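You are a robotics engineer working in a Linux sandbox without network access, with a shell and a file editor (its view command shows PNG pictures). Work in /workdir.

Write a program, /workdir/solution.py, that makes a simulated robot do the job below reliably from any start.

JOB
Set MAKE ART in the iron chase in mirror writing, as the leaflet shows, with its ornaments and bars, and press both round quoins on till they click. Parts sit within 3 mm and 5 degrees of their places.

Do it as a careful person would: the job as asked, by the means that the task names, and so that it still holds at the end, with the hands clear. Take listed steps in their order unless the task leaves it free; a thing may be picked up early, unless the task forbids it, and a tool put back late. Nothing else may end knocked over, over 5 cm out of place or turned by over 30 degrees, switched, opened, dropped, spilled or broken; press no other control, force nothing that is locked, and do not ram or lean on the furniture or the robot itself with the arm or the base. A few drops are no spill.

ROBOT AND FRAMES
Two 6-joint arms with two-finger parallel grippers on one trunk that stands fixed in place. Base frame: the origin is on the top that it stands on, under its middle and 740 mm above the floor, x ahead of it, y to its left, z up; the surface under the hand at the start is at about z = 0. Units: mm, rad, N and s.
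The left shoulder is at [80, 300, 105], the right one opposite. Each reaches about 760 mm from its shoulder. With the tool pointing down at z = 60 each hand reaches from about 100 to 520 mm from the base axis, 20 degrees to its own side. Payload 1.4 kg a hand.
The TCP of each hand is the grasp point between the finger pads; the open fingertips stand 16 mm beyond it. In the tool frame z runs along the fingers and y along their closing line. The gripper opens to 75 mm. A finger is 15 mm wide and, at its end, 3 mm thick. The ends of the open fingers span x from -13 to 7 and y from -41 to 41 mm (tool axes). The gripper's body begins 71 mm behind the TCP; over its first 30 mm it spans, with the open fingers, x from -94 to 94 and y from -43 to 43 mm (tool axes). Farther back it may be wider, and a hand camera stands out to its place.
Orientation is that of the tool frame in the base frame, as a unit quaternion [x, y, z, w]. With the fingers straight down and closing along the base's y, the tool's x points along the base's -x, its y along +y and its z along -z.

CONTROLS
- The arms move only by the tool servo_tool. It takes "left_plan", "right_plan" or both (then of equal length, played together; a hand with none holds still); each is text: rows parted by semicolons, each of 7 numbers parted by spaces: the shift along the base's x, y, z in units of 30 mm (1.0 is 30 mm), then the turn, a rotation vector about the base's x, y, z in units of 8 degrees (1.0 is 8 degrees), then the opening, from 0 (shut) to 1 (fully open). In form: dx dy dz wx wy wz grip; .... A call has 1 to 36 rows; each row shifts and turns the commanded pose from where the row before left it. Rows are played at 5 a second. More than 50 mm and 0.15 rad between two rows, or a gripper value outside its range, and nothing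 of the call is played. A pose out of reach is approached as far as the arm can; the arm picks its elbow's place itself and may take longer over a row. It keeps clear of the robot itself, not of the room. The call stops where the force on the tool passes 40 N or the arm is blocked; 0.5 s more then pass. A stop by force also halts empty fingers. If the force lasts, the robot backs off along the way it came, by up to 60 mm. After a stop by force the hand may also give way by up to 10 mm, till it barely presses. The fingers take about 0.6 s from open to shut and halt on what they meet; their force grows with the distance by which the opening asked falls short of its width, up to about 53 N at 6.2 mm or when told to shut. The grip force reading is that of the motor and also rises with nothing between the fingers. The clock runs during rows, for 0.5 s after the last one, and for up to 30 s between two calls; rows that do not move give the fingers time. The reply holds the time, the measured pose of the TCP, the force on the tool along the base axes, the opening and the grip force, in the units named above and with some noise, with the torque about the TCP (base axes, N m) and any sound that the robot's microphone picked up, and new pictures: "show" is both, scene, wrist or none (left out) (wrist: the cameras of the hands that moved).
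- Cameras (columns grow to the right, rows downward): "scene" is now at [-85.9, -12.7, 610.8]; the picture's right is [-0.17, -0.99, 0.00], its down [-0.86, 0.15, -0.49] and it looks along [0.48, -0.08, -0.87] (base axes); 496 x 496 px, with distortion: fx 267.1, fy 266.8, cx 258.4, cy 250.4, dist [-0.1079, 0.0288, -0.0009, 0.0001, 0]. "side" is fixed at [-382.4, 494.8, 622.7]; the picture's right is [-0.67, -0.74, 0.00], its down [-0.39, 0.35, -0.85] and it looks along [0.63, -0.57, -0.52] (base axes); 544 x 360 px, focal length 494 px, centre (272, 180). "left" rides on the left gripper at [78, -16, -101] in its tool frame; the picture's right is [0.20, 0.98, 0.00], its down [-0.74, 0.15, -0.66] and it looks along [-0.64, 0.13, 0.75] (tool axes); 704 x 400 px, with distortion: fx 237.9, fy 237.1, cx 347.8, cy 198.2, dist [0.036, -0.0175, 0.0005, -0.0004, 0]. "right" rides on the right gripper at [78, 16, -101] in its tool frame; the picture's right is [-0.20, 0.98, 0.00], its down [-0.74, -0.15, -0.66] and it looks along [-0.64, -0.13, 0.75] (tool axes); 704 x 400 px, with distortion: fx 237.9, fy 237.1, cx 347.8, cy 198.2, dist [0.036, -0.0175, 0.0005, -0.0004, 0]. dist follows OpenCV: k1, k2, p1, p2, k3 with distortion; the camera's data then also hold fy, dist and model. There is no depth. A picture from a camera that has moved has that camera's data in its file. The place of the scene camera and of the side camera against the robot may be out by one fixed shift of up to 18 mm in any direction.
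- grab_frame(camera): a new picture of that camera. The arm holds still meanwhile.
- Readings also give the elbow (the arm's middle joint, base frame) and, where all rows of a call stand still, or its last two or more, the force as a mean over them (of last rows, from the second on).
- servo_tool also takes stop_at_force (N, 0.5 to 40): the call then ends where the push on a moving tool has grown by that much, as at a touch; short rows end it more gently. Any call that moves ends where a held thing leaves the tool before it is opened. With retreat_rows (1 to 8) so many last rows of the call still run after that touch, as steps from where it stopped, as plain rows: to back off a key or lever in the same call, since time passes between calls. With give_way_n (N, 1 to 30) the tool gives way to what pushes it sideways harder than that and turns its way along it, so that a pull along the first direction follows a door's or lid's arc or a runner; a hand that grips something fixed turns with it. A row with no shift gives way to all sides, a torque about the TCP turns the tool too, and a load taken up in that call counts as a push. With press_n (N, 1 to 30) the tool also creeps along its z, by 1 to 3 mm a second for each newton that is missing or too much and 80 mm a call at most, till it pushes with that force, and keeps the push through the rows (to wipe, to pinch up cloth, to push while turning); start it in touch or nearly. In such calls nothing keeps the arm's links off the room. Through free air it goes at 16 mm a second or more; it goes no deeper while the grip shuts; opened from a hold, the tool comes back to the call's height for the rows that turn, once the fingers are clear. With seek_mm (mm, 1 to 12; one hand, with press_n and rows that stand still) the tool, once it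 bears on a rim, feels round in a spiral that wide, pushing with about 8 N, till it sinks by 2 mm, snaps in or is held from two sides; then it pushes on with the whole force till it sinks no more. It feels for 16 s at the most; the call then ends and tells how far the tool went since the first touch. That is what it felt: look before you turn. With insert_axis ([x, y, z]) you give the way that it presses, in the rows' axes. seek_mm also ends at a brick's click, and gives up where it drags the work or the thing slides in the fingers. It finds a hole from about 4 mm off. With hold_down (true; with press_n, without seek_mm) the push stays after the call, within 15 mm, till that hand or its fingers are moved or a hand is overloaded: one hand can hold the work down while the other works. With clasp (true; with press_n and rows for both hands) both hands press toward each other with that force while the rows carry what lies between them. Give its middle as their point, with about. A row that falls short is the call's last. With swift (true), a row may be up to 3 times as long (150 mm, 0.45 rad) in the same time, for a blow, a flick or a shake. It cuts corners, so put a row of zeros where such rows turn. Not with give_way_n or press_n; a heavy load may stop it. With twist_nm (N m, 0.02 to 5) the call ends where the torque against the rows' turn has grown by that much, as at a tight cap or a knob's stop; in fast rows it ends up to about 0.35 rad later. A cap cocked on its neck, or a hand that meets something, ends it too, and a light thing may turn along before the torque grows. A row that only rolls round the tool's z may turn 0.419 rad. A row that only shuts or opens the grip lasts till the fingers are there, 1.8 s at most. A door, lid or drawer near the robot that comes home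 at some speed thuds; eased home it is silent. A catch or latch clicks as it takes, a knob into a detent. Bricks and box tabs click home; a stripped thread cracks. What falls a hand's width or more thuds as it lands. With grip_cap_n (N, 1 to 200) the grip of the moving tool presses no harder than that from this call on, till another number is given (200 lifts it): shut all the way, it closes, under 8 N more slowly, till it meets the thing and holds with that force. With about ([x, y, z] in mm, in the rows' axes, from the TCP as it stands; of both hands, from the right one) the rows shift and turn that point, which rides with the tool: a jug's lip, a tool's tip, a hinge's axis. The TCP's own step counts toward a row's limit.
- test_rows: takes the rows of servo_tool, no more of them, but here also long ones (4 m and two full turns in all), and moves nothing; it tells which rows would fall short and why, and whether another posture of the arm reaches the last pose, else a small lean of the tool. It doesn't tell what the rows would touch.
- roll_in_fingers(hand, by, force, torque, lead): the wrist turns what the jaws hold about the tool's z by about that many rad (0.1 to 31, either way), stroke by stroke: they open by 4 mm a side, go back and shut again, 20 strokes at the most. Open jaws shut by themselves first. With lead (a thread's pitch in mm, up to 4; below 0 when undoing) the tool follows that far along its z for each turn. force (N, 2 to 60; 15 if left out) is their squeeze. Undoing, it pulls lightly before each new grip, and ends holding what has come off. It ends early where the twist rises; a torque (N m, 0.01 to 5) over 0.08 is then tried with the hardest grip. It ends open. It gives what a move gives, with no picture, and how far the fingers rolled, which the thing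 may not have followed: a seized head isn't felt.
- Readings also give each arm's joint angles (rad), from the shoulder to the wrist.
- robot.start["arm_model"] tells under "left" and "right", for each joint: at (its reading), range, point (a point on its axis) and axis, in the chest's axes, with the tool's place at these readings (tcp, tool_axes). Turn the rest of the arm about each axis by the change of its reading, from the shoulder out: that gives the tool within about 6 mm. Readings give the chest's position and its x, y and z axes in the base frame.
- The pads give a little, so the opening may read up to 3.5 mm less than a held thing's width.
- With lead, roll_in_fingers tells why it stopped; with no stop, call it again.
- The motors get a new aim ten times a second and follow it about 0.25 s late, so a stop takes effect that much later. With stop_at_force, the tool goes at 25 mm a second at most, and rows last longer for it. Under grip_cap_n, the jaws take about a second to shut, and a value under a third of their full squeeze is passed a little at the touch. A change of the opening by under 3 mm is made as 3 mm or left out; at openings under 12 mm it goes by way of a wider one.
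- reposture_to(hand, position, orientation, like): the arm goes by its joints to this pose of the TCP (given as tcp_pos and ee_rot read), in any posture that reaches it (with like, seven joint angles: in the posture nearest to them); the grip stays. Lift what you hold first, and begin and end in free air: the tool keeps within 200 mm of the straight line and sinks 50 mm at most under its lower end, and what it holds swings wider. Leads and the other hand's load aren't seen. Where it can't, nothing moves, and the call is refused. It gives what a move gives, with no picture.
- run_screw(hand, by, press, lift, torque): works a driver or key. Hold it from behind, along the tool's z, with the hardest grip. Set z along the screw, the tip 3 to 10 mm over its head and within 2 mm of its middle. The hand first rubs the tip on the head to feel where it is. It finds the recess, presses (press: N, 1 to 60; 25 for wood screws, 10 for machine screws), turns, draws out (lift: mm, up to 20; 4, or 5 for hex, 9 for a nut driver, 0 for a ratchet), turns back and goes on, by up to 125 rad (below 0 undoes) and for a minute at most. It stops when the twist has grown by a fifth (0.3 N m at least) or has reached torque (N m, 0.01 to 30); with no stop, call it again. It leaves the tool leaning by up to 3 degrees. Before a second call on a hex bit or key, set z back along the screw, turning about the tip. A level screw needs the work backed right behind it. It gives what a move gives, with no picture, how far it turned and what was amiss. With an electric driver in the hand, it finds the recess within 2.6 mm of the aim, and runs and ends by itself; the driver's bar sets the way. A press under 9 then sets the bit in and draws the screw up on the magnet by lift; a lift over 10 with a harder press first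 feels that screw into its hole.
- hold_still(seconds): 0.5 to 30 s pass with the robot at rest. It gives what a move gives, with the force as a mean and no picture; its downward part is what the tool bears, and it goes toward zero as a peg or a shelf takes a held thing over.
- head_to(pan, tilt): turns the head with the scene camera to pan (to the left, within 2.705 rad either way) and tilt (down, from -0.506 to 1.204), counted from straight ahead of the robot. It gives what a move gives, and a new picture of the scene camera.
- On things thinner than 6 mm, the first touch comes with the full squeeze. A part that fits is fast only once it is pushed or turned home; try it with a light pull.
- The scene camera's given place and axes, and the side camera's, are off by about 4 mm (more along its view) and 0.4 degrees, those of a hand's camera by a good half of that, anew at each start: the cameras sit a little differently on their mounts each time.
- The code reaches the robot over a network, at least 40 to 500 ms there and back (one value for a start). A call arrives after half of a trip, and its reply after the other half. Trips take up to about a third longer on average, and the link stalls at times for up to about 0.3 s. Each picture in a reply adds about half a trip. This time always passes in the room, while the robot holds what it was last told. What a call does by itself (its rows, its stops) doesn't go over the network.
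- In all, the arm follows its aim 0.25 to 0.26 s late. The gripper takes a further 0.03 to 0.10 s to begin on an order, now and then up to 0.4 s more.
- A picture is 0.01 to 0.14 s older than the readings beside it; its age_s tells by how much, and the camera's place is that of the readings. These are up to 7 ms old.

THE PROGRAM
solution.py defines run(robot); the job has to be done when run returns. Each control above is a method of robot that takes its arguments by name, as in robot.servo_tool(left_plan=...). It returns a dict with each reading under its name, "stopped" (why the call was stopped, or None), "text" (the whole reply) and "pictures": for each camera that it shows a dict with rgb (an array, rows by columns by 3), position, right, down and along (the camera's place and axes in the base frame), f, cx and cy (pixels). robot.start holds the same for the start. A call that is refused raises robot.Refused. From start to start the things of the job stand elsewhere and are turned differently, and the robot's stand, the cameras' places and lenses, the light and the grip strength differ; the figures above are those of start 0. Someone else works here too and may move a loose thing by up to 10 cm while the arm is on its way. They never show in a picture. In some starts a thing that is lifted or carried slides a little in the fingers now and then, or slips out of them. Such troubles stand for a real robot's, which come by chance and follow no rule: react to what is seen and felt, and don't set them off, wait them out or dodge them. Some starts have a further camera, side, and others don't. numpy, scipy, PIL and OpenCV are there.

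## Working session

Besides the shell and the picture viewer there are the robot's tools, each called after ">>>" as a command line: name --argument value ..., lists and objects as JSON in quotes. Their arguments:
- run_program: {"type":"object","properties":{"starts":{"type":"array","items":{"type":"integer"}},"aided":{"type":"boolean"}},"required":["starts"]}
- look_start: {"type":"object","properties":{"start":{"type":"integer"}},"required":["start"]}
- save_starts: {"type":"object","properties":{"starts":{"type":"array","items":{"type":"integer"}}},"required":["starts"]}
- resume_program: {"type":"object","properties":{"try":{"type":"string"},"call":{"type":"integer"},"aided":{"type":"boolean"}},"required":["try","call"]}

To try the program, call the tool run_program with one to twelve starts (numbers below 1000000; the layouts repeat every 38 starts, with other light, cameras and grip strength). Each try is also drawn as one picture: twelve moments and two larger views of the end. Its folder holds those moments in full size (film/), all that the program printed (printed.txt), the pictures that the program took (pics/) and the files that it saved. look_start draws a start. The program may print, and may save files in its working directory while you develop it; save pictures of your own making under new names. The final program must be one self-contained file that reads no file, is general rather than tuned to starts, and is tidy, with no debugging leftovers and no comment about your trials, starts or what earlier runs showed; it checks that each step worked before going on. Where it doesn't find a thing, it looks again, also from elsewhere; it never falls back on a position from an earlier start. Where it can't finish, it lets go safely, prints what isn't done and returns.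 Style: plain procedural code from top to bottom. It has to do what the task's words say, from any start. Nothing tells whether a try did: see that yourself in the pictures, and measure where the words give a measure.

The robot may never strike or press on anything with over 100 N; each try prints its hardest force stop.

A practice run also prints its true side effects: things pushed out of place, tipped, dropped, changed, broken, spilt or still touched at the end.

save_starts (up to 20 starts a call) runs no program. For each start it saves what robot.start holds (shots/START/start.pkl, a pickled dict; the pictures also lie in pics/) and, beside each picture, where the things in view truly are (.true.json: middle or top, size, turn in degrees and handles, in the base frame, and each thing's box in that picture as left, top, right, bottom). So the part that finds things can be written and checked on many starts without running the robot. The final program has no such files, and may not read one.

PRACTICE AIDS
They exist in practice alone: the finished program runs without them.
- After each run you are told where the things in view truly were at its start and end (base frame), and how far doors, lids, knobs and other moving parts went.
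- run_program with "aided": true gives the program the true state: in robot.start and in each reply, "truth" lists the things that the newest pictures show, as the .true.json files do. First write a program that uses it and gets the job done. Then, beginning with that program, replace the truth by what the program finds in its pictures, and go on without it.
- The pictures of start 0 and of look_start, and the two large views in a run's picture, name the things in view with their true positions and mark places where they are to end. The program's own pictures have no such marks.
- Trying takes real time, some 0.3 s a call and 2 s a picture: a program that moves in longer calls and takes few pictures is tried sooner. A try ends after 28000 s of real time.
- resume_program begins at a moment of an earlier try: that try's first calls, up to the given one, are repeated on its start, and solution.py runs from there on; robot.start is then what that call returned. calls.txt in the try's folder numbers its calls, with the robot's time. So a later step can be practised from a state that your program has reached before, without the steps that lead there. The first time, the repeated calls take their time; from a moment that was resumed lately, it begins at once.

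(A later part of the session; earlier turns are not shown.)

>>> run_program --starts '[2072,4039,4052,4053,4054,4055,4056,4057,4058,4059,4060,4061]'

```text
start 2072: the program ran to its end; ended at 1740 s after 1220 calls; force stops 0; side effects: none; picture: runs/069_start2072/film.png
truly, at the start (base frame, mm): iron chase middle [220.0, -63.0, 8.0], turned -133.0 degrees; letter m block middle [440.0, 357.0, 12.0], turned -72.0 degrees; letter a block middle [481.0, 116.0, 12.0], turned -179.0 degrees; letter k block middle [231.0, 214.0, 12.0], turned 62.0 degrees; letter e block middle [111.0, 77.0, 12.0], turned 45.0 degrees; diamond ornament block middle [471.0, 243.0, 12.0], turned -173.0 degrees; letter a block middle [620.0, 66.0, 12.0], turned -98.0 degrees; letter r block middle [380.0, 21.0, 12.0], turned 4.0 degrees; letter t block middle [314.0, 276.0, 12.0], turned -14.0 degrees; tree ornament block middle [372.0, 159.0, 12.0], turned 172.0 degrees; long spacing bar middle [214.0, -247.0, 7.0], turned 42.0 degrees; long spacing bar middle [-59.0, -205.0, 7.0], turned -160.0 degrees; side bar middle [313.0, -147.0, 7.0], turned 48.0 degrees; round quoin middle [122.0, -381.0, 10.0], turned 131.0 degrees; round quoin middle [77.0, -144.0, 10.0], turned 8.0 degrees; leaflet middle [427.0, -241.0, 133.0], turned -138.0 degrees
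truly, at the end (base frame, mm): iron chase middle [220.0, -63.0, 8.0], turned -133.0 degrees; letter m block middle [208.0, -146.0, 17.0], turned -133.0 degrees; letter a block middle [234.0, -119.0, 17.0], turned -133.0 degrees; letter k block middle [257.0, -95.0, 17.0], turned -133.0 degrees; letter e block middle [277.0, -72.0, 17.0], turned -133.0 degrees; diamond ornament block middle [160.0, -115.0, 17.0], turned 47.0 degrees; letter a block middle [179.0, -96.0, 17.0], turned -133.0 degrees; letter r block middle [201.0, -72.0, 17.0], turned -133.0 degrees; letter t block middle [222.0, -49.0, 17.0], turned -133.0 degrees; tree ornament block middle [240.0, -31.0, 17.0], turned -133.0 degrees; long spacing bar middle [180.0, -53.0, 12.0], turned 47.0 degrees; long spacing bar middle [221.0, -92.0, 12.0], turned -133.0 degrees; side bar middle [268.0, -33.0, 12.0], turned -44.0 degrees; round quoin middle [164.0, -39.0, 15.0], turned 111.0 degrees; round quoin middle [281.0, -17.0, 15.0], turned -147.0 degrees; leaflet middle [427.0, -241.0, 133.0], turned -138.0 degrees
Trying again: lost sight of the tree
The form is set and both quoins have clicked.

start 4039: the program ran to its end; ended at 1853 s after 885 calls; force stops 0; side effects: none; picture: runs/069_start4039/film.png
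truly, at the start (base frame, mm): iron chase middle [320.0, 36.0, 8.0], turned -135.0 degrees; letter m block middle [348.0, 232.0, 12.0], turned 28.0 degrees; letter a block middle [485.0, 282.0, 12.0], turned 43.0 degrees; letter k block middle [519.0, 227.0, 12.0], turned -11.0 degrees; letter e block middle [553.0, 164.0, 12.0], turned 64.0 degrees; diamond ornament block middle [401.0, 183.0, 12.0], turned 2.0 degrees; letter a block middle [501.0, 377.0, 12.0], turned 65.0 degrees; letter r block middle [258.0, 203.0, 12.0], turned -121.0 degrees; letter t block middle [669.0, 292.0, 12.0], turned 103.0 degrees; tree ornament block middle [615.0, 122.0, 12.0], turned 56.0 degrees; long spacing bar middle [57.0, -75.0, 7.0], turned -112.0 degrees; long spacing bar middle [141.0, -150.0, 7.0], turned -110.0 degrees; side bar middle [221.0, -318.0, 7.0], turned -28.0 degrees; round quoin middle [223.0, -241.0, 10.0], turned 120.0 degrees; round quoin middle [351.0, -104.0, 10.0], turned 33.0 degrees; leaflet middle [526.0, -140.0, 133.0], turned -129.0 degrees
truly, at the end (base frame, mm): iron chase middle [321.0, 36.0, 8.0], turned -135.0 degrees; letter m block middle [307.0, -47.0, 17.0], turned -135.0 degrees; letter a block middle [279.0, 4.0, 17.0], turned -135.0 degrees; letter k block middle [356.0, 3.0, 17.0], turned -135.0 degrees; letter e block middle [378.0, 25.0, 17.0], turned -135.0 degrees; diamond ornament block middle [260.0, -15.0, 17.0], turned 45.0 degrees; letter a block middle [333.0, -21.0, 17.0], turned -135.0 degrees; letter r block middle [302.0, 28.0, 17.0], turned -135.0 degrees; letter t block middle [324.0, 50.0, 17.0], turned -135.0 degrees; tree ornament block middle [342.0, 69.0, 17.0], turned -135.0 degrees; long spacing bar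 middle [281.0, 47.0, 12.0], turned -134.0 degrees; long spacing bar middle [321.0, 7.0, 12.0], turned 45.0 degrees; side bar middle [369.0, 65.0, 12.0], turned -46.0 degrees; round quoin middle [266.0, 62.0, 15.0], turned 4.0 degrees; round quoin middle [384.0, 80.0, 15.0], turned -12.0 degrees; leaflet middle [526.0, -140.0, 133.0], turned -129.0 degrees
Trying again: lost sight of the R
Trying again: something lies beside the long bar
Trying again: lost sight of the quoin
The form is set and both quoins have clicked.

start 4052: the program ran to its end; ended at 1793 s after 946 calls; force stops 0; side effects: none; picture: runs/069_start4052/film.png
truly, at the start (base frame, mm): iron chase middle [295.0, -111.0, 8.0], turned -99.0 degrees; letter m block middle [472.0, 214.0, 12.0], turned -161.0 degrees; letter a block middle [466.0, -81.0, 12.0], turned 2.0 degrees; letter k block middle [108.0, 140.0, 12.0], turned -1.0 degrees; letter e block middle [386.0, 55.0, 12.0], turned 110.0 degrees; diamond ornament block middle [206.0, 235.0, 12.0], turned -113.0 degrees; letter a block middle [223.0, 134.0, 12.0], turned -118.0 degrees; letter r block middle [471.0, 133.0, 12.0], turned 105.0 degrees; letter t block middle [95.0, -140.0, 12.0], turned 137.0 degrees; tree ornament block middle [272.0, 45.0, 12.0], turned 94.0 degrees; long spacing bar middle [170.0, -311.0, 7.0], turned -106.0 degrees; long spacing bar middle [457.0, -269.0, 7.0], turned -81.0 degrees; side bar middle [333.0, -418.0, 7.0], turned 29.0 degrees; round quoin middle [455.0, -459.0, 10.0], turned 113.0 degrees; round quoin middle [294.0, -323.0, 10.0], turned 75.0 degrees; ink tin middle [684.0, 320.0, 28.0], turned 0.0 degrees
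truly, at the end (base frame, mm): iron chase middle [295.0, -111.0, 8.0], turned -99.0 degrees; letter m block middle [332.0, -187.0, 17.0], turned -99.0 degrees; letter a block middle [280.0, -161.0, 17.0], turned -99.0 degrees; letter k block middle [344.0, -117.0, 17.0], turned -99.0 degrees; letter e block middle [348.0, -87.0, 17.0], turned -99.0 degrees; diamond ornament block middle [276.0, -188.0, 17.0], turned -99.0 degrees; letter a block middle [338.0, -150.0, 17.0], turned -99.0 degrees; letter r block middle [285.0, -129.0, 17.0], turned -99.0 degrees; letter t block middle [290.0, -98.0, 17.0], turned -99.0 degrees; tree ornament block middle [294.0, -74.0, 17.0], turned -99.0 degrees; long spacing bar middle [257.0, -125.0, 12.0], turned -99.0 degrees; long spacing bar middle [312.0, -135.0, 12.0], turned -99.0 degrees; side bar middle [318.0, -59.0, 12.0], turned -10.0 degrees; round quoin middle [236.0, -122.0, 15.0], turned 23.0 degrees; round quoin middle [321.0, -39.0, 15.0], turned 60.0 degrees
The form is set and both quoins have clicked.

start 4053: the program ran to its end; ended at 1357 s after 826 calls; force stops 0; side effects: none; picture: runs/069_start4053/film.png
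truly, at the start (base frame, mm): iron chase middle [299.0, 10.0, 8.0], turned -90.0 degrees; letter m block middle [169.0, 238.0, 12.0], turned -165.0 degrees; letter a block middle [280.0, 416.0, 12.0], turned -43.0 degrees; letter k block middle [281.0, 252.0, 12.0], turned 156.0 degrees; letter e block middle [162.0, 86.0, 12.0], turned 92.0 degrees; diamond ornament block middle [260.0, 346.0, 12.0], turned 12.0 degrees; letter a block middle [378.0, 176.0, 12.0], turned -42.0 degrees; letter r block middle [408.0, 298.0, 12.0], turned 100.0 degrees; letter t block middle [189.0, 423.0, 12.0], turned -142.0 degrees; tree ornament block middle [451.0, 20.0, 12.0], turned -99.0 degrees; long spacing bar middle [162.0, -175.0, 7.0], turned 130.0 degrees; long spacing bar middle [269.0, -219.0, 7.0], turned -89.0 degrees; side bar middle [328.0, -272.0, 7.0], turned -57.0 degrees; round quoin middle [404.0, -194.0, 10.0], turned 105.0 degrees; round quoin middle [479.0, -273.0, 10.0], turned -129.0 degrees; ink tin middle [649.0, 370.0, 28.0], turned 0.0 degrees
truly, at the end (base frame, mm): iron chase middle [299.0, 10.0, 8.0], turned -90.0 degrees; letter m block middle [348.0, -59.0, 17.0], turned -90.0 degrees; letter a block middle [348.0, -22.0, 17.0], turned -90.0 degrees; letter k block middle [348.0, 12.0, 17.0], turned -90.0 degrees; letter e block middle [348.0, 42.0, 17.0], turned -90.0 degrees; diamond ornament block middle [292.0, -69.0, 17.0], turned -90.0 degrees; letter a block middle [292.0, -42.0, 17.0], turned -90.0 degrees; letter r block middle [292.0, -9.0, 17.0], turned -90.0 degrees; letter t block middle [292.0, 22.0, 17.0], turned -90.0 degrees; tree ornament block middle [292.0, 47.0, 17.0], turned -90.0 degrees; long spacing bar middle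 [320.0, -11.0, 12.0], turned 90.0 degrees; long spacing bar middle [264.0, -11.0, 12.0], turned -90.0 degrees; side bar middle [314.0, 65.0, 12.0], turned -1.0 degrees; round quoin middle [313.0, 85.0, 15.0], turned 89.0 degrees; round quoin middle [242.0, -10.0, 15.0], turned -39.0 degrees; ink tin middle [634.0, 470.0, 28.0], turned 0.0 degrees
The form is set and both quoins have clicked.

start 4054: the program ran to its end; ended at 1456 s after 789 calls; force stops 0; side effects: none; picture: runs/069_start4054/film.png
truly, at the start (base frame, mm): iron chase middle [349.0, -40.0, 8.0], turned -90.0 degrees; letter m block middle [486.0, -157.0, 12.0], turned -140.0 degrees; letter a block middle [372.0, 306.0, 12.0], turned -52.0 degrees; letter k block middle [249.0, 183.0, 12.0], turned -101.0 degrees; letter e block middle [312.0, 400.0, 12.0], turned -143.0 degrees; diamond ornament block middle [111.0, 172.0, 12.0], turned 179.0 degrees; letter a block middle [405.0, 206.0, 12.0], turned -80.0 degrees; letter r block middle [247.0, 98.0, 12.0], turned 83.0 degrees; letter t block middle [147.0, -13.0, 12.0], turned -4.0 degrees; tree ornament block middle [500.0, 313.0, 12.0], turned 11.0 degrees; long spacing bar middle [337.0, -426.0, 7.0], turned -18.0 degrees; long spacing bar middle [163.0, -82.0, 7.0], turned 161.0 degrees; side bar middle [287.0, -275.0, 7.0], turned 122.0 degrees; round quoin middle [495.0, -284.0, 10.0], turned -58.0 degrees; round quoin middle [270.0, -183.0, 10.0], turned 55.0 degrees; ink tin middle [699.0, 320.0, 28.0], turned 0.0 degrees
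truly, at the end (base frame, mm): iron chase middle [349.0, -40.0, 8.0], turned -90.0 degrees; letter m block middle [398.0, -109.0, 17.0], turned -90.0 degrees; letter a block middle [398.0, -72.0, 17.0], turned -90.0 degrees; letter k block middle [398.0, -38.0, 17.0], turned -90.0 degrees; letter e block middle [398.0, -8.0, 17.0], turned -90.0 degrees; diamond ornament block middle [342.0, -119.0, 17.0], turned -90.0 degrees; letter a block middle [342.0, -92.0, 17.0], turned -90.0 degrees; letter r block middle [342.0, -59.0, 17.0], turned -90.0 degrees; letter t block middle [342.0, -28.0, 17.0], turned -90.0 degrees; tree ornament block middle [342.0, -3.0, 17.0], turned -90.0 degrees; long spacing bar middle [370.0, -61.0, 12.0], turned 90.0 degrees; long spacing bar middle [314.0, -61.0, 12.0], turned 90.0 degrees; side bar middle [364.0, 14.0, 12.0], turned -180.0 degrees; round quoin middle [292.0, -60.0, 15.0], turned 31.0 degrees; round quoin middle [363.0, 35.0, 15.0], turned 16.0 degrees
The form is set and both quoins have clicked.

start 4055: the program ran to its end; ended at 37 s after 29 calls; force stops 0; side effects: none; picture: runs/069_start4055/film.png
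truly, at the start (base frame, mm): iron chase middle [267.0, -120.0, 8.0], turned -3.0 degrees; letter m block middle [386.0, 74.0, 12.0], turned -106.0 degrees; letter a block middle [475.0, -55.0, 12.0], turned 44.0 degrees; letter k block middle [370.0, 204.0, 12.0], turned 147.0 degrees; letter e block middle [464.0, 253.0, 12.0], turned -163.0 degrees; diamond ornament block middle [101.0, 68.0, 12.0], turned 20.0 degrees; letter a block middle [303.0, 125.0, 12.0], turned -58.0 degrees; letter r block middle [117.0, -50.0, 12.0], turned -134.0 degrees; letter t block middle [507.0, 176.0, 12.0], turned -15.0 degrees; tree ornament block middle [180.0, 71.0, 12.0], turned -90.0 degrees; long spacing bar middle [223.0, -419.0, 7.0], turned 104.0 degrees; long spacing bar middle [322.0, -367.0, 7.0], turned -117.0 degrees; side bar middle [403.0, -275.0, 7.0], turned 5.0 degrees; round quoin middle [224.0, -265.0, 10.0], turned -17.0 degrees; round quoin middle [467.0, -419.0, 10.0], turned 154.0 degrees; ink tin middle [684.0, 320.0, 28.0], turned 0.0 degrees
truly, at the end (base frame, mm): iron chase middle [267.0, -120.0, 8.0], turned -3.0 degrees; letter m block middle [386.0, 74.0, 12.0], turned -106.0 degrees; letter a block middle [475.0, -55.0, 12.0], turned 44.0 degrees; letter k block middle [370.0, 204.0, 12.0], turned 147.0 degrees; letter e block middle [464.0, 253.0, 12.0], turned -163.0 degrees; diamond ornament block middle [101.0, 68.0, 12.0], turned 20.0 degrees; letter a block middle [303.0, 125.0, 12.0], turned -58.0 degrees; letter r block middle [117.0, -50.0, 12.0], turned -134.0 degrees; letter t block middle [507.0, 176.0, 12.0], turned -15.0 degrees; tree ornament block middle [180.0, 71.0, 12.0], turned -90.0 degrees; long spacing bar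 middle [223.0, -419.0, 7.0], turned 104.0 degrees; long spacing bar middle [322.0, -367.0, 7.0], turned -117.0 degrees; side bar middle [403.0, -275.0, 7.0], turned 5.0 degrees; round quoin middle [224.0, -265.0, 10.0], turned -17.0 degrees; round quoin middle [467.0, -419.0, 10.0], turned 154.0 degrees
Stopped: the scene camera does not show the chase or the leaflet
Not done: the M of place 1
Not done: the A of place 2
Not done: the K of place 3
Not done: the E of place 4
Not done: the long bar of place 5
Not done: the diamond of place 6
Not done: the A of place 7
Not done: the R of place 8
Not done: the T of place 9
Not done: the tree of place 10
Not done: the long bar of place 11
Not done: the side bar of place 12
Not done: the quoin of place 13
Not done: the quoin of place 14

start 4056: the program ran to its end; ended at 1464 s after 793 calls; force stops 0; side effects: none; picture: runs/069_start4056/film.png
truly, at the start (base frame, mm): iron chase middle [346.0, 14.0, 8.0], turned -175.0 degrees; letter m block middle [489.0, 280.0, 12.0], turned 74.0 degrees; letter a block middle [147.0, 292.0, 12.0], turned 124.0 degrees; letter k block middle [335.0, -123.0, 12.0], turned -143.0 degrees; letter e block middle [396.0, 205.0, 12.0], turned -20.0 degrees; diamond ornament block middle [79.0, 29.0, 12.0], turned -7.0 degrees; letter a block middle [293.0, 259.0, 12.0], turned -15.0 degrees; letter r block middle [184.0, 96.0, 12.0], turned -7.0 degrees; letter t block middle [342.0, 405.0, 12.0], turned -1.0 degrees; tree ornament block middle [294.0, 184.0, 12.0], turned 0.0 degrees; long spacing bar middle [167.0, -161.0, 7.0], turned -96.0 degrees; long spacing bar middle [408.0, -402.0, 7.0], turned 3.0 degrees; side bar middle [509.0, -247.0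, 7.0], turned 147.0 degrees; round quoin middle [419.0, -207.0, 10.0], turned -177.0 degrees; round quoin middle [490.0, -33.0, 10.0], turned 126.0 degrees; ink tin middle [699.0, 320.0, 28.0], turned 0.0 degrees
truly, at the end (base frame, mm): iron chase middle [346.0, 14.0, 8.0], turned -175.0 degrees; letter m block middle [282.0, -41.0, 17.0], turned -175.0 degrees; letter a block middle [294.0, 16.0, 17.0], turned -175.0 degrees; letter k block middle [352.0, -35.0, 17.0], turned -175.0 degrees; letter e block middle [383.0, -32.0, 17.0], turned -175.0 degrees; diamond ornament block middle [267.0, 14.0, 17.0], turned 5.0 degrees; letter a block middle [319.0, -38.0, 17.0], turned -175.0 degrees; letter r block middle [327.0, 19.0, 17.0], turned -175.0 degrees; letter t block middle [358.0, 22.0, 17.0], turned -175.0 degrees; tree ornament block middle [383.0, 24.0, 17.0], turned -175.0 degrees; long spacing bar middle [323.0, 47.0, 12.0], turned 5.0 degrees; long spacing bar middle [327.0, -9.0, 12.0], turned 5.0 degrees; side bar middle [402.0, 4.0, 12.0], turned -85.0 degrees; round quoin middle [422.0, 6.0, 15.0], turned 97.0 degrees; round quoin middle [321.0, 68.0, 15.0], turned 151.0 degrees
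Trying again: lost sight of the long bar
The form is set and both quoins have clicked.

start 4057: the program ran to its end; ended at 1713 s after 850 calls; force stops 0; side effects: none; picture: runs/069_start4057/film.png
truly, at the start (base frame, mm): iron chase middle [305.0, -94.0, 8.0], turned -90.0 degrees; letter m block middle [79.0, -126.0, 12.0], turned -57.0 degrees; letter a block middle [372.0, 67.0, 12.0], turned 160.0 degrees; letter k block middle [129.0, -42.0, 12.0], turned -70.0 degrees; letter e block middle [153.0, 311.0, 12.0], turned -16.0 degrees; diamond ornament block middle [257.0, 78.0, 12.0], turned 173.0 degrees; letter a block middle [368.0, 184.0, 12.0], turned -75.0 degrees; letter r block middle [133.0, 168.0, 12.0], turned -86.0 degrees; letter t block middle [318.0, 325.0, 12.0], turned 75.0 degrees; tree ornament block middle [294.0, 221.0, 12.0], turned -31.0 degrees; long spacing bar middle [405.0, -225.0, 7.0], turned 5.0 degrees; long spacing bar middle [173.0, -339.0, 7.0], turned -76.0 degrees; side bar middle [362.0, -291.0, 7.0], turned -152.0 degrees; round quoin middle [163.0, -176.0, 10.0], turned -60.0 degrees; round quoin middle [310.0, -449.0, 10.0], turned 150.0 degrees; ink tin middle [634.0, 370.0, 28.0], turned 0.0 degrees
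truly, at the end (base frame, mm): iron chase middle [405.0, -99.0, 8.0], turned -90.0 degrees; letter m block middle [454.0, -168.0, 17.0], turned -90.0 degrees; letter a block middle [454.0, -131.0, 17.0], turned -90.0 degrees; letter k block middle [454.0, -97.0, 17.0], turned -90.0 degrees; letter e block middle [454.0, -66.0, 17.0], turned -90.0 degrees; diamond ornament block middle [398.0, -178.0, 17.0], turned 90.0 degrees; letter a block middle [398.0, -151.0, 17.0], turned -90.0 degrees; letter r block middle [398.0, -118.0, 17.0], turned -90.0 degrees; letter t block middle [398.0, -87.0, 17.0], turned -90.0 degrees; tree ornament block middle [398.0, -62.0, 17.0], turned -90.0 degrees; long spacing bar middle [426.0, -119.0, 12.0], turned 90.0 degrees; long spacing bar middle [370.0, -119.0, 12.0], turned 90.0 degrees; side bar middle [420.0, -44.0, 12.0], turned 180.0 degrees; round quoin middle [419.0, -23.0, 15.0], turned -106.0 degrees; round quoin middle [348.0, -119.0, 15.0], turned 88.0 degrees; ink tin middle [634.0, 370.0, 28.0], turned 0.0 degrees
The form is set and both quoins have clicked.

start 4058: the program ran to its end; ended at 1601 s after 797 calls; force stops 0; side effects: none; picture: runs/069_start4058/film.png
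truly, at the start (base frame, mm): iron chase middle [367.0, 66.0, 8.0], turned -91.0 degrees; letter m block middle [346.0, 521.0, 12.0], turned 154.0 degrees; letter a block middle [147.0, 399.0, 12.0], turned -105.0 degrees; letter k block middle [193.0, 28.0, 12.0], turned -65.0 degrees; letter e block middle [487.0, 501.0, 12.0], turned 63.0 degrees; diamond ornament block middle [216.0, 123.0, 12.0], turned 169.0 degrees; letter a block middle [362.0, 336.0, 12.0], turned 102.0 degrees; letter r block middle [493.0, -17.0, 12.0], turned 131.0 degrees; letter t block middle [225.0, 203.0, 12.0], turned 27.0 degrees; tree ornament block middle [455.0, 311.0, 12.0], turned -141.0 degrees; long spacing bar middle [447.0, -105.0, 7.0], turned -26.0 degrees; long spacing bar middle [249.0, -95.0, 7.0], turned 94.0 degrees; side bar middle [407.0, -284.0, 7.0], turned 41.0 degrees; round quoin middle [345.0, -140.0, 10.0], turned -78.0 degrees; round quoin middle [422.0, -193.0, 10.0], turned 48.0 degrees; ink tin middle [699.0, 420.0, 28.0], turned 0.0 degrees
truly, at the end (base frame, mm): iron chase middle [367.0, 66.0, 8.0], turned -91.0 degrees; letter m block middle [415.0, -3.0, 17.0], turned -91.0 degrees; letter a block middle [359.0, 14.0, 17.0], turned -91.0 degrees; letter k block middle [416.0, 67.0, 17.0], turned -91.0 degrees; letter e block middle [416.0, 98.0, 17.0], turned -91.0 degrees; diamond ornament block middle [359.0, -13.0, 17.0], turned -91.0 degrees; letter a block middle [415.0, 34.0, 17.0], turned -91.0 degrees; letter r block middle [359.0, 47.0, 17.0], turned -91.0 degrees; letter t block middle [360.0, 78.0, 17.0], turned -91.0 degrees; tree ornament block middle [360.0, 103.0, 17.0], turned -91.0 degrees; long spacing bar middle [331.0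, 46.0, 12.0], turned 89.0 degrees; long spacing bar middle [387.0, 45.0, 12.0], turned 89.0 degrees; side bar middle [382.0, 120.0, 12.0], turned -2.0 degrees; round quoin middle [381.0, 141.0, 15.0], turned -110.0 degrees; round quoin middle [310.0, 46.0, 15.0], turned 92.0 degrees
The form is set and both quoins have clicked.

start 4059: the program ran to its end; ended at 1475 s after 833 calls; force stops 0; side effects: none; picture: runs/069_start4059/film.png
truly, at the start (base frame, mm): iron chase middle [377.0, -141.0, 8.0], turned 88.0 degrees; letter m block middle [182.0, 8.0, 12.0], turned -131.0 degrees; letter a block middle [212.0, 118.0, 12.0], turned -128.0 degrees; letter k block middle [487.0, 89.0, 12.0], turned -117.0 degrees; letter e block middle [249.0, 48.0, 12.0], turned -9.0 degrees; diamond ornament block middle [421.0, 74.0, 12.0], turned -176.0 degrees; letter a block middle [366.0, 211.0, 12.0], turned 113.0 degrees; letter r block middle [450.0, 178.0, 12.0], turned -43.0 degrees; letter t block middle [198.0, -167.0, 12.0], turned -171.0 degrees; tree ornament block middle [400.0, 273.0, 12.0], turned 86.0 degrees; long spacing bar middle [317.0, -348.0, 7.0], turned -166.0 degrees; long spacing bar middle [274.0, -466.0, 7.0], turned -12.0 degrees; side bar middle [466.0, -358.0, 7.0], turned -171.0 degrees; round quoin middle [258.0, -151.0, 10.0], turned -173.0 degrees; round quoin middle [508.0, -293.0, 10.0], turned 164.0 degrees; ink tin middle [684.0, 320.0, 28.0], turned 0.0 degrees
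truly, at the end (base frame, mm): iron chase middle [377.0, -140.0, 8.0], turned 88.0 degrees; letter m block middle [330.0, -70.0, 17.0], turned 88.0 degrees; letter a block middle [329.0, -107.0, 17.0], turned 88.0 degrees; letter k block middle [328.0, -141.0, 17.0], turned 88.0 degrees; letter e block middle [327.0, -171.0, 17.0], turned 88.0 degrees; diamond ornament block middle [386.0, -62.0, 17.0], turned 88.0 degrees; letter a block middle [385.0, -88.0, 17.0], turned 88.0 degrees; letter r block middle [384.0, -121.0, 17.0], turned 88.0 degrees; letter t block middle [383.0, -152.0, 17.0], turned 88.0 degrees; tree ornament block middle [383.0, -178.0, 17.0], turned 88.0 degrees; long spacing bar middle [412.0, -121.0, 12.0], turned -92.0 degrees; long spacing bar middle [356.0, -119.0, 12.0], turned 88.0 degrees; side bar middle [360.0, -194.0, 12.0], turned 178.0 degrees; round quoin middle [360.0, -216.0, 15.0], turned -123.0 degrees; round quoin middle [434.0, -122.0, 15.0], turned 171.0 degrees
The form is set and both quoins have clicked.

start 4060: the program ran to its end; ended at 1604 s after 795 calls; force stops 0; side effects: none; picture: runs/069_start4060/film.png
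truly, at the start (base frame, mm): iron chase middle [338.0, 57.0, 8.0], turned -132.0 degrees; letter m block middle [529.0, 88.0, 12.0], turned 118.0 degrees; letter a block middle [418.0, 416.0, 12.0], turned 72.0 degrees; letter k block middle [477.0, 11.0, 12.0], turned 102.0 degrees; letter e block middle [628.0, 197.0, 12.0], turned 148.0 degrees; diamond ornament block middle [264.0, 181.0, 12.0], turned -62.0 degrees; letter a block middle [505.0, 257.0, 12.0], turned -61.0 degrees; letter r block middle [664.0, 271.0, 12.0], turned -179.0 degrees; letter t block middle [376.0, 507.0, 12.0], turned 122.0 degrees; tree ornament block middle [413.0, 214.0, 12.0], turned -37.0 degrees; long spacing bar middle [117.0, 71.0, 7.0], turned 44.0 degrees; long spacing bar middle [241.0, 274.0, 7.0], turned -110.0 degrees; side bar middle [168.0, -179.0, 7.0], turned 75.0 degrees; round quoin middle [251.0, -82.0, 10.0], turned 86.0 degrees; round quoin middle [402.0, -75.0, 10.0], turned 92.0 degrees; leaflet middle [511.0, -175.0, 133.0], turned -131.0 degrees
truly, at the end (base frame, mm): iron chase middle [338.0, 57.0, 8.0], turned -132.0 degrees; letter m block middle [328.0, -27.0, 17.0], turned -132.0 degrees; letter a block middle [353.0, 1.0, 17.0], turned -132.0 degrees; letter k block middle [375.0, 25.0, 17.0], turned -132.0 degrees; letter e block middle [396.0, 48.0, 17.0], turned -132.0 degrees; diamond ornament block middle [280.0, 3.0, 17.0], turned -132.0 degrees; letter a block middle [298.0, 23.0, 17.0], turned -132.0 degrees; letter r block middle [320.0, 48.0, 17.0], turned -132.0 degrees; letter t block middle [341.0, 71.0, 17.0], turned -132.0 degrees; tree ornament block middle [357.0, 89.0, 17.0], turned -132.0 degrees; long spacing bar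 middle [298.0, 65.0, 12.0], turned 48.0 degrees; long spacing bar middle [340.0, 28.0, 12.0], turned 48.0 degrees; side bar middle [386.0, 88.0, 12.0], turned 137.0 degrees; round quoin middle [399.0, 104.0, 15.0], turned 101.0 degrees; round quoin middle [282.0, 80.0, 15.0], turned -73.0 degrees; leaflet middle [511.0, -180.0, 133.0], turned -129.0 degrees
The form is set and both quoins have clicked.

start 4061: the program ran to its end; ended at 1481 s after 839 calls; force stops 0; side effects: none; picture: runs/069_start4061/film.png
truly, at the start (base frame, mm): iron chase middle [349.0, -140.0, 8.0], turned -90.0 degrees; letter m block middle [257.0, 2.0, 12.0], turned 84.0 degrees; letter a block middle [480.0, 131.0, 12.0], turned -97.0 degrees; letter k block middle [397.0, 245.0, 12.0], turned -37.0 degrees; letter e block middle [222.0, -181.0, 12.0], turned 6.0 degrees; diamond ornament block middle [255.0, 193.0, 12.0], turned 29.0 degrees; letter a block middle [409.0, 65.0, 12.0], turned -70.0 degrees; letter r block middle [485.0, -120.0, 12.0], turned 58.0 degrees; letter t block middle [342.0, 83.0, 12.0], turned 90.0 degrees; tree ornament block middle [264.0, 123.0, 12.0], turned -164.0 degrees; long spacing bar middle [123.0, -78.0, 7.0], turned 22.0 degrees; long spacing bar middle [388.0, -363.0, 7.0], turned 86.0 degrees; side bar middle [284.0, -463.0, 7.0], turned 41.0 degrees; round quoin middle [236.0, -253.0, 10.0], turned 91.0 degrees; round quoin middle [206.0, -360.0, 10.0], turned -146.0 degrees; leaflet middle [642.0, -195.0, 133.0], turned -93.0 degrees
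truly, at the end (base frame, mm): iron chase middle [349.0, -140.0, 8.0], turned -90.0 degrees; letter m block middle [398.0, -209.0, 17.0], turned -90.0 degrees; letter a block middle [342.0, -192.0, 17.0], turned -90.0 degrees; letter k block middle [398.0, -138.0, 17.0], turned -90.0 degrees; letter e block middle [398.0, -108.0, 17.0], turned -90.0 degrees; diamond ornament block middle [342.0, -219.0, 17.0], turned -90.0 degrees; letter a block middle [398.0, -172.0, 17.0], turned -90.0 degrees; letter r block middle [342.0, -159.0, 17.0], turned -90.0 degrees; letter t block middle [342.0, -128.0, 17.0], turned -90.0 degrees; tree ornament block middle [342.0, -103.0, 17.0], turned -90.0 degrees; long spacing bar middle [314.0, -160.0, 12.0], turned 90.0 degrees; long spacing bar middle [370.0, -161.0, 12.0], turned -90.0 degrees; side bar middle [364.0, -85.0, 12.0], turned -1.0 degrees; round quoin middle [363.0, -65.0, 15.0], turned 97.0 degrees; round quoin middle [292.0, -160.0, 15.0], turned 162.0 degrees
The form is set and both quoins have clicked.
```

```bash
cd /workdir; ls runs/069_start4055/pics; cat runs/069_start4055/calls.txt; ls src; grep -n "does not show the chase" -B70 -A25 src/*.py | sed 's/^src\/[0-9a-z_]*\.py//' | head -190
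```

```text
000_left.json
000_left.png
000_right.json
000_right.png
000_scene.json
000_scene.png
000_side.json
000_side.png
006_scene.json
006_scene.png
007_scene.json
007_scene.png
008_scene.json
008_scene.png
014_left.json
014_left.png
019_right.json
019_right.png
020_scene.json
020_scene.png
021_scene.json
021_scene.png
022_scene.json
022_scene.png
023_scene.json
023_scene.png
024_scene.json
024_scene.png
025_scene.json
025_scene.png
1 0.7 s test_rows
2 3.5 s servo_tool
3 3.6 s test_rows
4 6.4 s servo_tool
5 7.5 s head_to
6 9.5 s head_to
7 11.1 s head_to
8 12.0 s test_rows
9 12.1 s test_rows
10 14.9 s servo_tool
11 16.3 s servo_tool
12 16.4 s grab_frame
13 16.7 s test_rows
14 16.8 s test_rows
15 19.6 s servo_tool
16 21.0 s servo_tool
17 21.1 s grab_frame
18 22.6 s head_to
19 24.5 s head_to
20 26.1 s head_to
21 28.7 s head_to
22 30.3 s head_to
23 31.9 s head_to
24 32.6 s test_rows
25 32.8 s test_rows
26 34.5 s servo_tool
27 34.6 s test_rows
28 34.7 s test_rows
29 36.5 s servo_tool
10_head.py
20_geom.py
30_edges.py
40_room.py
50_move.py
60_look.py
70_find.py
80_plan.py
85_work.py
87_quoin.py
88_fallen.py
90_run.py
-204-            lambda poses: shown_share([view], poses, inner, colour) - .6 * shown_share([view], poses, outer, colour),
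-205-            (*near[:2] - 22, 0), (*near[:2] + 22, 2 * np.pi))
-206-        for yaw in np.arange(12 if kind == 'quoin' and abs(lie[2, 2]) < .7 else 1) * np.pi / 6:
-207-            part = new_part(kind, flat(*place) @ flat(0, 0, yaw) @ lie)
-208-            share = see_loose(job, view, part, 3.)
-209-            trace('say', job, 'lie', kind, turn, score, share)  #D
-210-            if share and share + score / 2 > best:
-211-                best, found = share + score / 2, part
-212-    return found
-213-
-214-
-215-def note_toppled(job, view, kind):
-216-    """Adds a block that a hand's camera shows on its side or upside down: a small patch of wood in full view."""
-217-    grid, slant = ground_under(view)
-218-    grid = grid + (0, 0, 12)
-219-    known = [part_box(part.kind, pose_of(job, part)) for part in job.parts if not part.held] + job.furniture
-220-    unknown = (distances(grid, known) > 4) & ~hidden(view.pose[:3, 3], grid.reshape(-1, 3), known).reshape(slant.shape)
-221-    wood, seen = colour_at(view, grid, 'block', 'seen')
-222-    patch = cv2.GaussianBlur(wood * unknown, (0, 0), 4)
-223-    peaks = (patch > .25) & (patch == cv2.dilate(patch, np.ones((13, 13)))) & (slant < 1.3)
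-224-    for near in grid[peaks & (cv2.blur(patch, (41, 41)) < .23) & (cv2.blur(seen, (19, 19)) > .93)][:4]:
-225-        part = likeliest_lie(job, view, kind, near)
-226-        if part is not None and distances(middle_of(kind, part.pose), known) > 5:
-227-            return job.parts.append(part)
-228-
-229-
-230-def note_parts(job, view, without=None):
-231-    """Adds the loose parts that a hand's camera shows to those that are known. Those of a kind that has been lost
-232-    may lie any way up."""
-233-    note_ground(job, view)
-234-    for kind, pose, merit in sightings(view):
-235-        known = job.parts
-236-        twins = [part for part in known
-237-                 if not part.held and np.linalg.norm(middle_of(part.kind, pose_of(job, part))[:2] - pose[:2, 3]) < 22]
-238-        # A glyph that is read from above outweighs the guess that a block has toppled there.
-239-        rivals = [part for part in twins if not (toppled(part) and {kind, part.kind} <= set(GLYPHS))]
-240-        settled = any(part is without or part.seat is not None or toppled(part)
-241-                      or part.merit >= merit and part.kind != kind for part in rivals)
-242-        unlikely = in_chase(job, pose[:3, 3]) and kind not in job.lost_kinds.intersection(lacking(job))
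-243-        in_hand = view.arm.load is not None and view.arm.load.kind == kind
-244-        if settled or unlikely or in_hand or hidden(view.pose[:3, 3], pose[None, :3, 3], job.furniture)[0]:
-245-            continue
-246-        job.parts = [other for other in known if not any(other is twin for twin in twins)]
-247-        if kind == 'quoin' and kind in job.lost_kinds:
-248-            seen = likeliest_lie(job, view, kind, pose[:3, 3])
-249-        else:
-250-            guesses = [new_part(kind, pose @ flat(0, 0, turn)) for turn in ((0, np.pi) if kind in GLYPHS else (0,))]
-251-            seen = next((guess for guess in guesses if see_loose(job, view, guess, 4.)), None)
-252-        if seen is None:
-253-            job.parts = known
-254-            continue
-255-        part = next((rival for rival in rivals if rival.kind == kind), seen)
-256-        turn = min(turns_of(kind), key=lambda turn: abs(yaw_of(inv(part.pose) @ seen.pose @ turn)))
-257-        part.pose, part.merit = seen.pose @ turn, max(merit, part.merit)
-258-        job.parts.append(part)
-259-    for kind in job.lost_kinds.intersection(lacking(job), GLYPHS):
-260-        note_toppled(job, view, kind)
-261-
-262-
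-263-def scene_views(job, pans):
-264-    return [scene_view(job, job.robot.head_to(pan=float(pan), tilt=1.1)) for pan in pans]
-265-
-266-
-267-def survey(job, found):
-268-    """Takes pictures with the scene camera, in more and more directions, till found(job, views) holds."""
-269-    pan = job.robot.start['head pan, tilt'][0]
-270-    for pans in ((pan,), (pan + .35, pan - .35), (.7, 0, -.7)):
-271-        views = scene_views(job, pans)
-272-        if found(job, views):
-273-            return views
:274:    raise GiveUp('the scene camera does not show the chase or the leaflet')
-275-
-276-
-277-def find_chase_again(job):
-278-    for arm in job.arms.values():
-279-        park(job, arm)
-280-    survey(job, find_chase)
-281-    job.chase_lost = False
-282-
-283-
-284-def calibrate(job, hand):
-285-    """Looks at the chase from several sides, which shows the offsets of the arm's joints. Gives the good views."""
-286-    sights = []
-287-    for x, y, height, turn in ((0, 0, 150, 0), (0, 0, 90, 1.1), (0, 0, 90, -1.1), (-60, 0, 70, 0), (0, 60, 120, .5),
-288-                               (0, -60, 70, -.5), (40, 0, 130, 0), (-40, 40, 160, -.8), (-40, -40, 160, .8)):
-289-        view = look_at(job, use(job, hand), job.chase[:3, 3] + (x, y, 0), height=height, turn=turn)
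-290-        if view is not None and see_chase(job, view):
-291-            sights.append((view, job.chase))
-292-        elif view is not None:
-293-            find_chase_again(job)
-294-        if len(sights) == 5:
-295-            break
-296-    return sights
-297-
-298-
-299-def lacking(job):
```

View /workdir/runs/069_start4055/film.png

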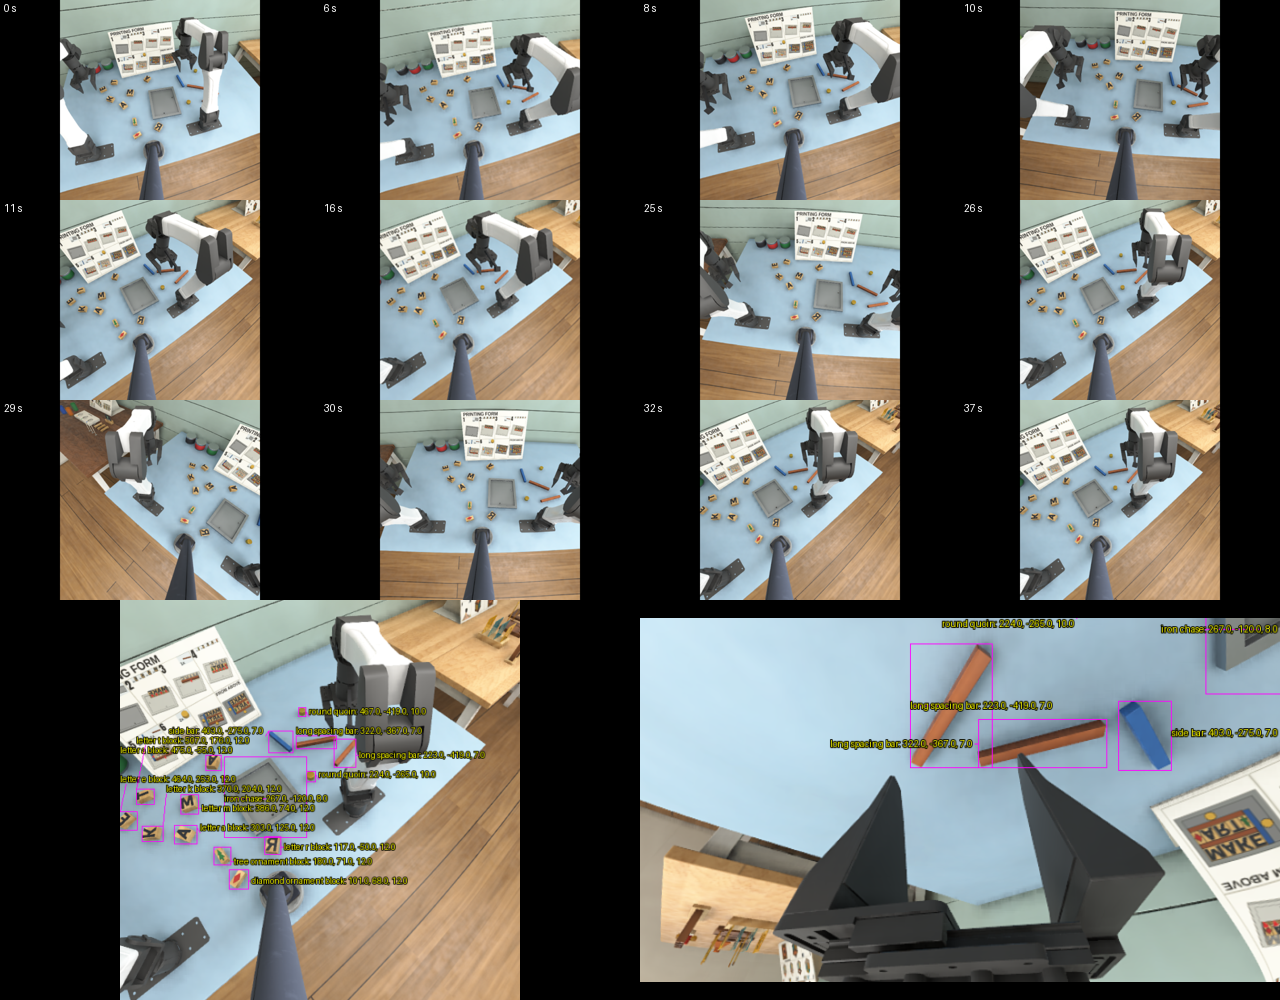

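```bash
cd /workdir; sed -n 1,185p src/70_find.py; cat dev/lib.py
```

```text
# ---------------------------------------------------------------- finding the chase, the leaflet and the parts

GROUND = np.stack(np.meshgrid(np.arange(-200., 801, 10), np.arange(-850., 851, 10), 0., indexing='ij'), -1)[:, :, 0]
LEAFLET = frame(rot([np.radians(58), 0, 0]))   # the sheet's plane, from the middle of its lower edge
TOUCH = np.ones((3, 3), np.uint8)


def sort_colours(view):
    """Sorts a picture's pixels by their colour against the table's, the bluest of its large bright areas."""
    logs = np.log(cv2.GaussianBlur(view.rgb, (0, 0), .8) + 10)
    some = logs[::4, ::4][view.free[::4, ::4] > 0]
    some = some[some[:, 1] > np.percentile(some[:, 1], 90) - .6]
    order = np.argsort(some[:, 2] - some[:, 0])
    logs -= np.median(some[order[int(.82 * len(order)):int(.96 * len(order))]], 0)
    light, warm, red = logs[..., 0], logs[..., 0] - logs[..., 2], logs[..., 0] - logs[..., 1]
    colours = {'table': (abs(warm) < .11) & (abs(red) < .1) & (light > -.8),
               'iron': (abs(warm - .23) < .12) & (abs(red - .13) < .07) & (light > -.8) & (light < .1),
               'paper': (abs(warm - .25) < .17) & ((red > .11) | (view.rgb[..., 0] > 240)) & (light > .05),
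               'block': (warm > .5) & (red > .35 * warm) & (red < .51 * warm),
               'long bar': (warm > .65) & (red > .52 * warm) & (red < .68 * warm),
               'side bar': warm < -.35,
               'quoin': (warm > .8) & (red > .15 * warm) & (red < .34 * warm),
               'diamond': (warm > .7) & (red > .68 * warm),
               'tree': red < .3 * warm - .2,
               'relief': np.exp(light - np.maximum(0, red - .35)),
               'seen': np.ones_like(light)}
    view.colours = {name: (mask * view.free).astype(np.float32) for name, mask in colours.items()}


def colour_at(view, points, *names):
    """How much of these colours the view shows at points of the base frame, given as rows and columns."""
    if not hasattr(view, 'colours'):
        sort_colours(view)
    uv = pixels(view, apply(inv(view.pose), points))
    return [sample(view.colours[name], uv) for name in names]


def search_flat(score, low, high):
    """The x, y and turn within a range that score best. score takes a stack of poses."""
    random = np.random.default_rng(1)
    tries, spread = random.uniform(low, high, (12000, 3)), np.array([20, 20, .12])
    for _ in range(8):
        poses = np.tile(np.eye(4), (len(tries), 1, 1))
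        poses[:, :3, :3], poses[:, :2, 3] = Rotation.from_euler('z', tries[:, 2:]).as_matrix(), tries[:, :2]
        scores = np.concatenate([score(some) for some in np.array_split(poses, len(poses) // 1000)])
        best = tries[np.argsort(-scores)[:25]]
        tries, spread = np.vstack([best, np.repeat(best, 40, 0) + random.normal(size=(1000, 3)) * spread]), .65 * spread
    return best[0], scores.max()


def shown_share(views, poses, points, name):
    """For each pose, the share of its points that the views show in a colour."""
    placed = np.einsum('pij,nj->pni', poses[:, :3, :3], points) + poses[:, None, :3, 3]
    return np.mean([colour_at(view, placed, name)[0].mean(1) for view in views], 0)


def find_chase(job, views):
    """Finds the chase in the scene camera's pictures, up to a half turn. Tells whether it did."""
    rim = outline(corners(OUTER[0] - 7, OUTER[1] - 7, WALL_TOP), 20)[:, :3]
    around = outline(corners(OUTER[0] + 14, OUTER[1] + 14, 4), 22)[:, :3]
    middle = outline(corners(45, 35, FLOOR), 40)[:, :3]
    place, score = search_flat(
        lambda poses: shown_share(views, poses, rim, 'iron') + shown_share(views, poses, around, 'table')
        - shown_share(views, poses, np.vstack([rim, middle]), 'table'), (50, -500, 0), (600, 500, np.pi))
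    trace('say', job, 'chase found', place, score)  #D
    place[2] = job.belief[CHASE][2] + wrap(place[2] - job.belief[CHASE][2], np.pi)
    job.belief[CHASE], job.chase = place, flat(*place)
    job.doubt[CHASE], job.doubt[:, CHASE] = 0, 0
    job.doubt[CHASE, CHASE] = np.diag(FIRST_DOUBT[CHASE] ** 2)
    return score > .9 and any([see_chase(job, view) for view in views])


def pin_signs(view, chase):
    """How much more the view shows pins where this pose of the chase has them than where a half turn has."""
    signs = []
    for pose in (chase, chase @ flat(0, 0, np.pi)):
        for (x, y), along in zip(PINS, ((0, 1, 0), (1, 0, 0))):
            points = np.array([[(x, y, z) + step * np.array(along) for z in (6, 9, 12, 15, 17)]
                               for step in np.arange(-14, 15, 2)])
            shade, seen = colour_at(view, apply(pose, points), 'relief', 'seen')
            shade = np.log(shade + .05)
            bump = np.abs(shade[4:-4] - (shade[:-8] + shade[8:]) / 2).mean(1)
            signs.append(bump[1:-1].max() if seen.min() > .99 else np.nan)
    return np.nansum(np.subtract(signs[:2], signs[2:]))


def find_leaflet(job, views):
    """Finds the leaflet, and notes it, the wall behind it and the strip with the tins as things in the way."""
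    def sheet(x, y, step):
        return apply(LEAFLET, outline(corners(x, y, 0), step)[:, :3] + (0, 156, 0))

    edge, within, around = sheet(205, 151, 30), sheet(120, 70, 40), sheet(218, 164, 30)
    before = line((-200, -14, 0), (200, -14, 0), 25)[:, :3]
    place, score = search_flat(
        lambda poses: shown_share(views, poses, np.vstack([edge, within]), 'paper')
        - shown_share(views, poses, around, 'paper') - shown_share(views, poses, edge, 'table')
        + .4 * shown_share(views, poses, before, 'table'),
        (200, -600, -2.7), (800, 600, -.45))
    trace('say', job, 'leaflet found', place, score)  #D
    if score < .55:
        return False
    pose = flat(*place)
    job.furniture = [box(pose @ LEAFLET, (-218, -10, -200), (218, 320, 6)),
                     box(pose, (-2000, 205, 0), (2000, 900, 900))]
    job.tins = [box(pose, (-2000, 50, 0), (2000, 185, 58))]
    return True


def block_templates():
    """Each block's face at each turn, on a grid of 1.5 mm: kinds and turns, the face, and its bare wood."""
    grid = np.stack(np.meshgrid(*[np.arange(-19, 20) * 1.5] * 2, indexing='ij'), -1)
    names, faces, woods = [], [], []
    for kind, glyph in SOFT_GLYPHS.items():
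        for yaw in np.arange(48) * np.pi / 24:
            local = grid @ rot([0, 0, yaw])[:2, :2]
            names.append((kind, yaw))
            faces.append((np.abs(local) < np.array(SIZE[kind][:2]) / 2 - .3).all(-1).ravel())
            woods.append(1 - sample(glyph, (local + 30) * 5).ravel())
    return names, np.array(faces, np.float32), np.array(woods, np.float32)


TEMPLATES = block_templates()


def read_block(view, near):
    """The kind, pose and merit of the block that fits best about a point of its underside."""
    names, faces, woods = TEMPLATES
    grid = np.stack(np.meshgrid(*[np.arange(-33, 34) * 1.5] * 2, 22., indexing='ij'), -1)[:, :, 0] + near
    relief, table, seen, red, green = [
        np.lib.stride_tricks.sliding_window_view(image, (39, 39)).reshape(29 * 29, -1)
        for image in colour_at(view, grid, 'relief', 'table', 'seen', 'diamond', 'tree')]
    weights = faces / faces.sum(1, keepdims=True)
    pattern = woods - (weights * woods).sum(1, keepdims=True)
    pattern /= np.sqrt((weights * pattern ** 2).sum(1, keepdims=True))
    spread = np.sqrt(np.maximum(relief ** 2 @ weights.T - (relief @ weights.T) ** 2, .01))
    merit = relief @ (weights * pattern).T / spread - (table + 3 * (1 - seen)) @ weights.T
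    for kind, colour in (('diamond', red), ('tree', green)):
        wanted = np.array([name[0] == kind for name in names])
        shown = np.minimum(colour @ weights.T / .08, 1)
        merit -= .3 * np.abs(shown - wanted)
    at, which = np.unravel_index(merit.argmax(), merit.shape)
    x, y = near[:2] + 1.5 * (np.array(divmod(at, 29)) - 14)
    return names[which][0], flat(x, y, names[which][1], near[2]), merit.max()


def ground_under(view):
    """A grid of 3 mm on the table round a hand's camera, and how aslant the camera sees each of its points."""
    grid = np.stack(np.meshgrid(*[np.arange(-110, 111) * 3.] * 2, 0., indexing='ij'), -1)[:, :, 0]
    return grid + (*view.pose[:2, 3], 0), np.linalg.norm(grid, axis=2) / view.pose[2, 3]


def sightings(view):
    """The kind, rough pose and merit of each quoin, bar and upright block that a hand's camera shows well."""
    grid, slant = ground_under(view)
    steep = slant < 1.6
    wood = cv2.GaussianBlur(colour_at(view, grid + (0, 0, 16), 'block')[0], (0, 0), 4)
    peaks = (wood > .15) & (wood == cv2.dilate(wood, np.ones((9, 9)))) & steep & (cv2.blur(wood, (41, 41)) < .45)
    found = [read_block(view, near) for near in grid[peaks]]
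    for kind in ('long bar', 'side bar', 'quoin'):
        mask = (colour_at(view, grid + (0, 0, .65 * SIZE[kind][2]), kind)[0] > .5).astype(np.uint8)
        count, labels = cv2.connectedComponents(cv2.morphologyEx(mask, cv2.MORPH_CLOSE, TOUCH))
        for blob in (labels == k for k in range(1, count) if steep[labels == k].mean() > .5):
            points, flank = grid[blob], SIZE[kind][2] * slant[blob].mean()
            _, sizes, axes = np.linalg.svd(points[:, :2] - points[:, :2].mean(0), full_matrices=False)
            length, width = np.resize(sizes, 2) * np.sqrt(12 / len(points))
            if -17 < length - SIZE[kind][0] < max(17, 8 + flank) and 8 < width < max(36, 22 + flank):
                found.append((kind, flat(*points[:, :2].mean(0), np.arctan2(*axes[0, ::-1])), .8))
    return sorted((sighting for sighting in found if sighting[2] > .67), key=lambda sighting: -sighting[2])


def new_part(kind, pose):
    """seat is its pose in the chase once it lies there, and place the number of its place in the form."""
    return Record(kind=kind, pose=pose, seat=None, place=None, held=False, relayed=False, flipped=False,
                  done=False, astray=False, merit=0., pushes=[])


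def loose_parts(job, kind=None):
    return [part for part in job.parts if part.seat is None and not part.held and kind in (None, part.kind)]


def note_ground(job, view):
    job.bare |= colour_at(view, GROUND, 'table')[0] > .9


def table_top(job):
import pickle,time,glob,sys,json,os
exec(''.join(open(f).read() for f in sorted(glob.glob('/workdir/src/*.py'))))
np.set_printoptions(suppress=True,linewidth=220,precision=2)
def trace(*a): pass
def pic(run,k): return sorted([f for f in glob.glob(f'/workdir/runs/{run}/pics/*.png') if not os.path.basename(f).startswith('000_')],key=lambda f:int(os.path.basename(f).split('_')[0]))[k-1-int(open(f'/workdir/runs/{run}/npics.txt').read())]
def load_view(run,rec):
    f=pic(run,rec['call'])
    rgb=cv2.imread(f)[:,:,::-1].astype(np.float32)
    return Record(pose=rec['cam'],K=rec['K'],dist=rec['dist'],rgb=rgb,free=np.ones(rgb.shape[:2],np.uint8))
def draw(view,items,s=2):
    im=cv2.resize(view.rgb[:,:,::-1].astype(np.uint8),None,fx=s,fy=s,interpolation=cv2.INTER_CUBIC)
    for kind,pose in items:
        T=inv(view.pose)@pose;E=edges_of(kind,inv(T)[:3,3])
        for p in pixels(view,apply(T,E[:,:3])): cv2.circle(im,tuple(np.rint((p+.5)*s-.5).astype(int).tolist()),1,(0,255,0),-1)
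    return im
def show(run,calls,s=2,out='/workdir/v/a.png',cols=1,crop=None):
    V=pickle.load(open(f'/workdir/runs/{run}/views.pkl','rb'));ims=[]
    for c in calls:
        R=[r for r in V if r['call']==c]
        if R: im=draw(load_view(run,R[-1]),[(r['kind'],r['pose']) for r in R],s)
        else: im=cv2.resize(cv2.imread(pic(run,c)),None,fx=s,fy=s,interpolation=cv2.INTER_CUBIC)
        if crop: im=im[int(crop[1]*s):int(crop[3]*s),int(crop[0]*s):int(crop[2]*s)]
        ims.append(cv2.putText(np.ascontiguousarray(im),str(c),(5,22),0,.7,(0,0,255),2))
    H=max(i.shape[0] for i in ims);W=max(i.shape[1] for i in ims)
    ims=[cv2.copyMakeBorder(i,0,H-i.shape[0],0,W-i.shape[1],0) for i in ims]
    while len(ims)%cols: ims.append(ims[0]*0)
    cv2.imwrite(out,np.vstack([np.hstack(ims[i:i+cols]) for i in range(0,len(ims),cols)]))
```

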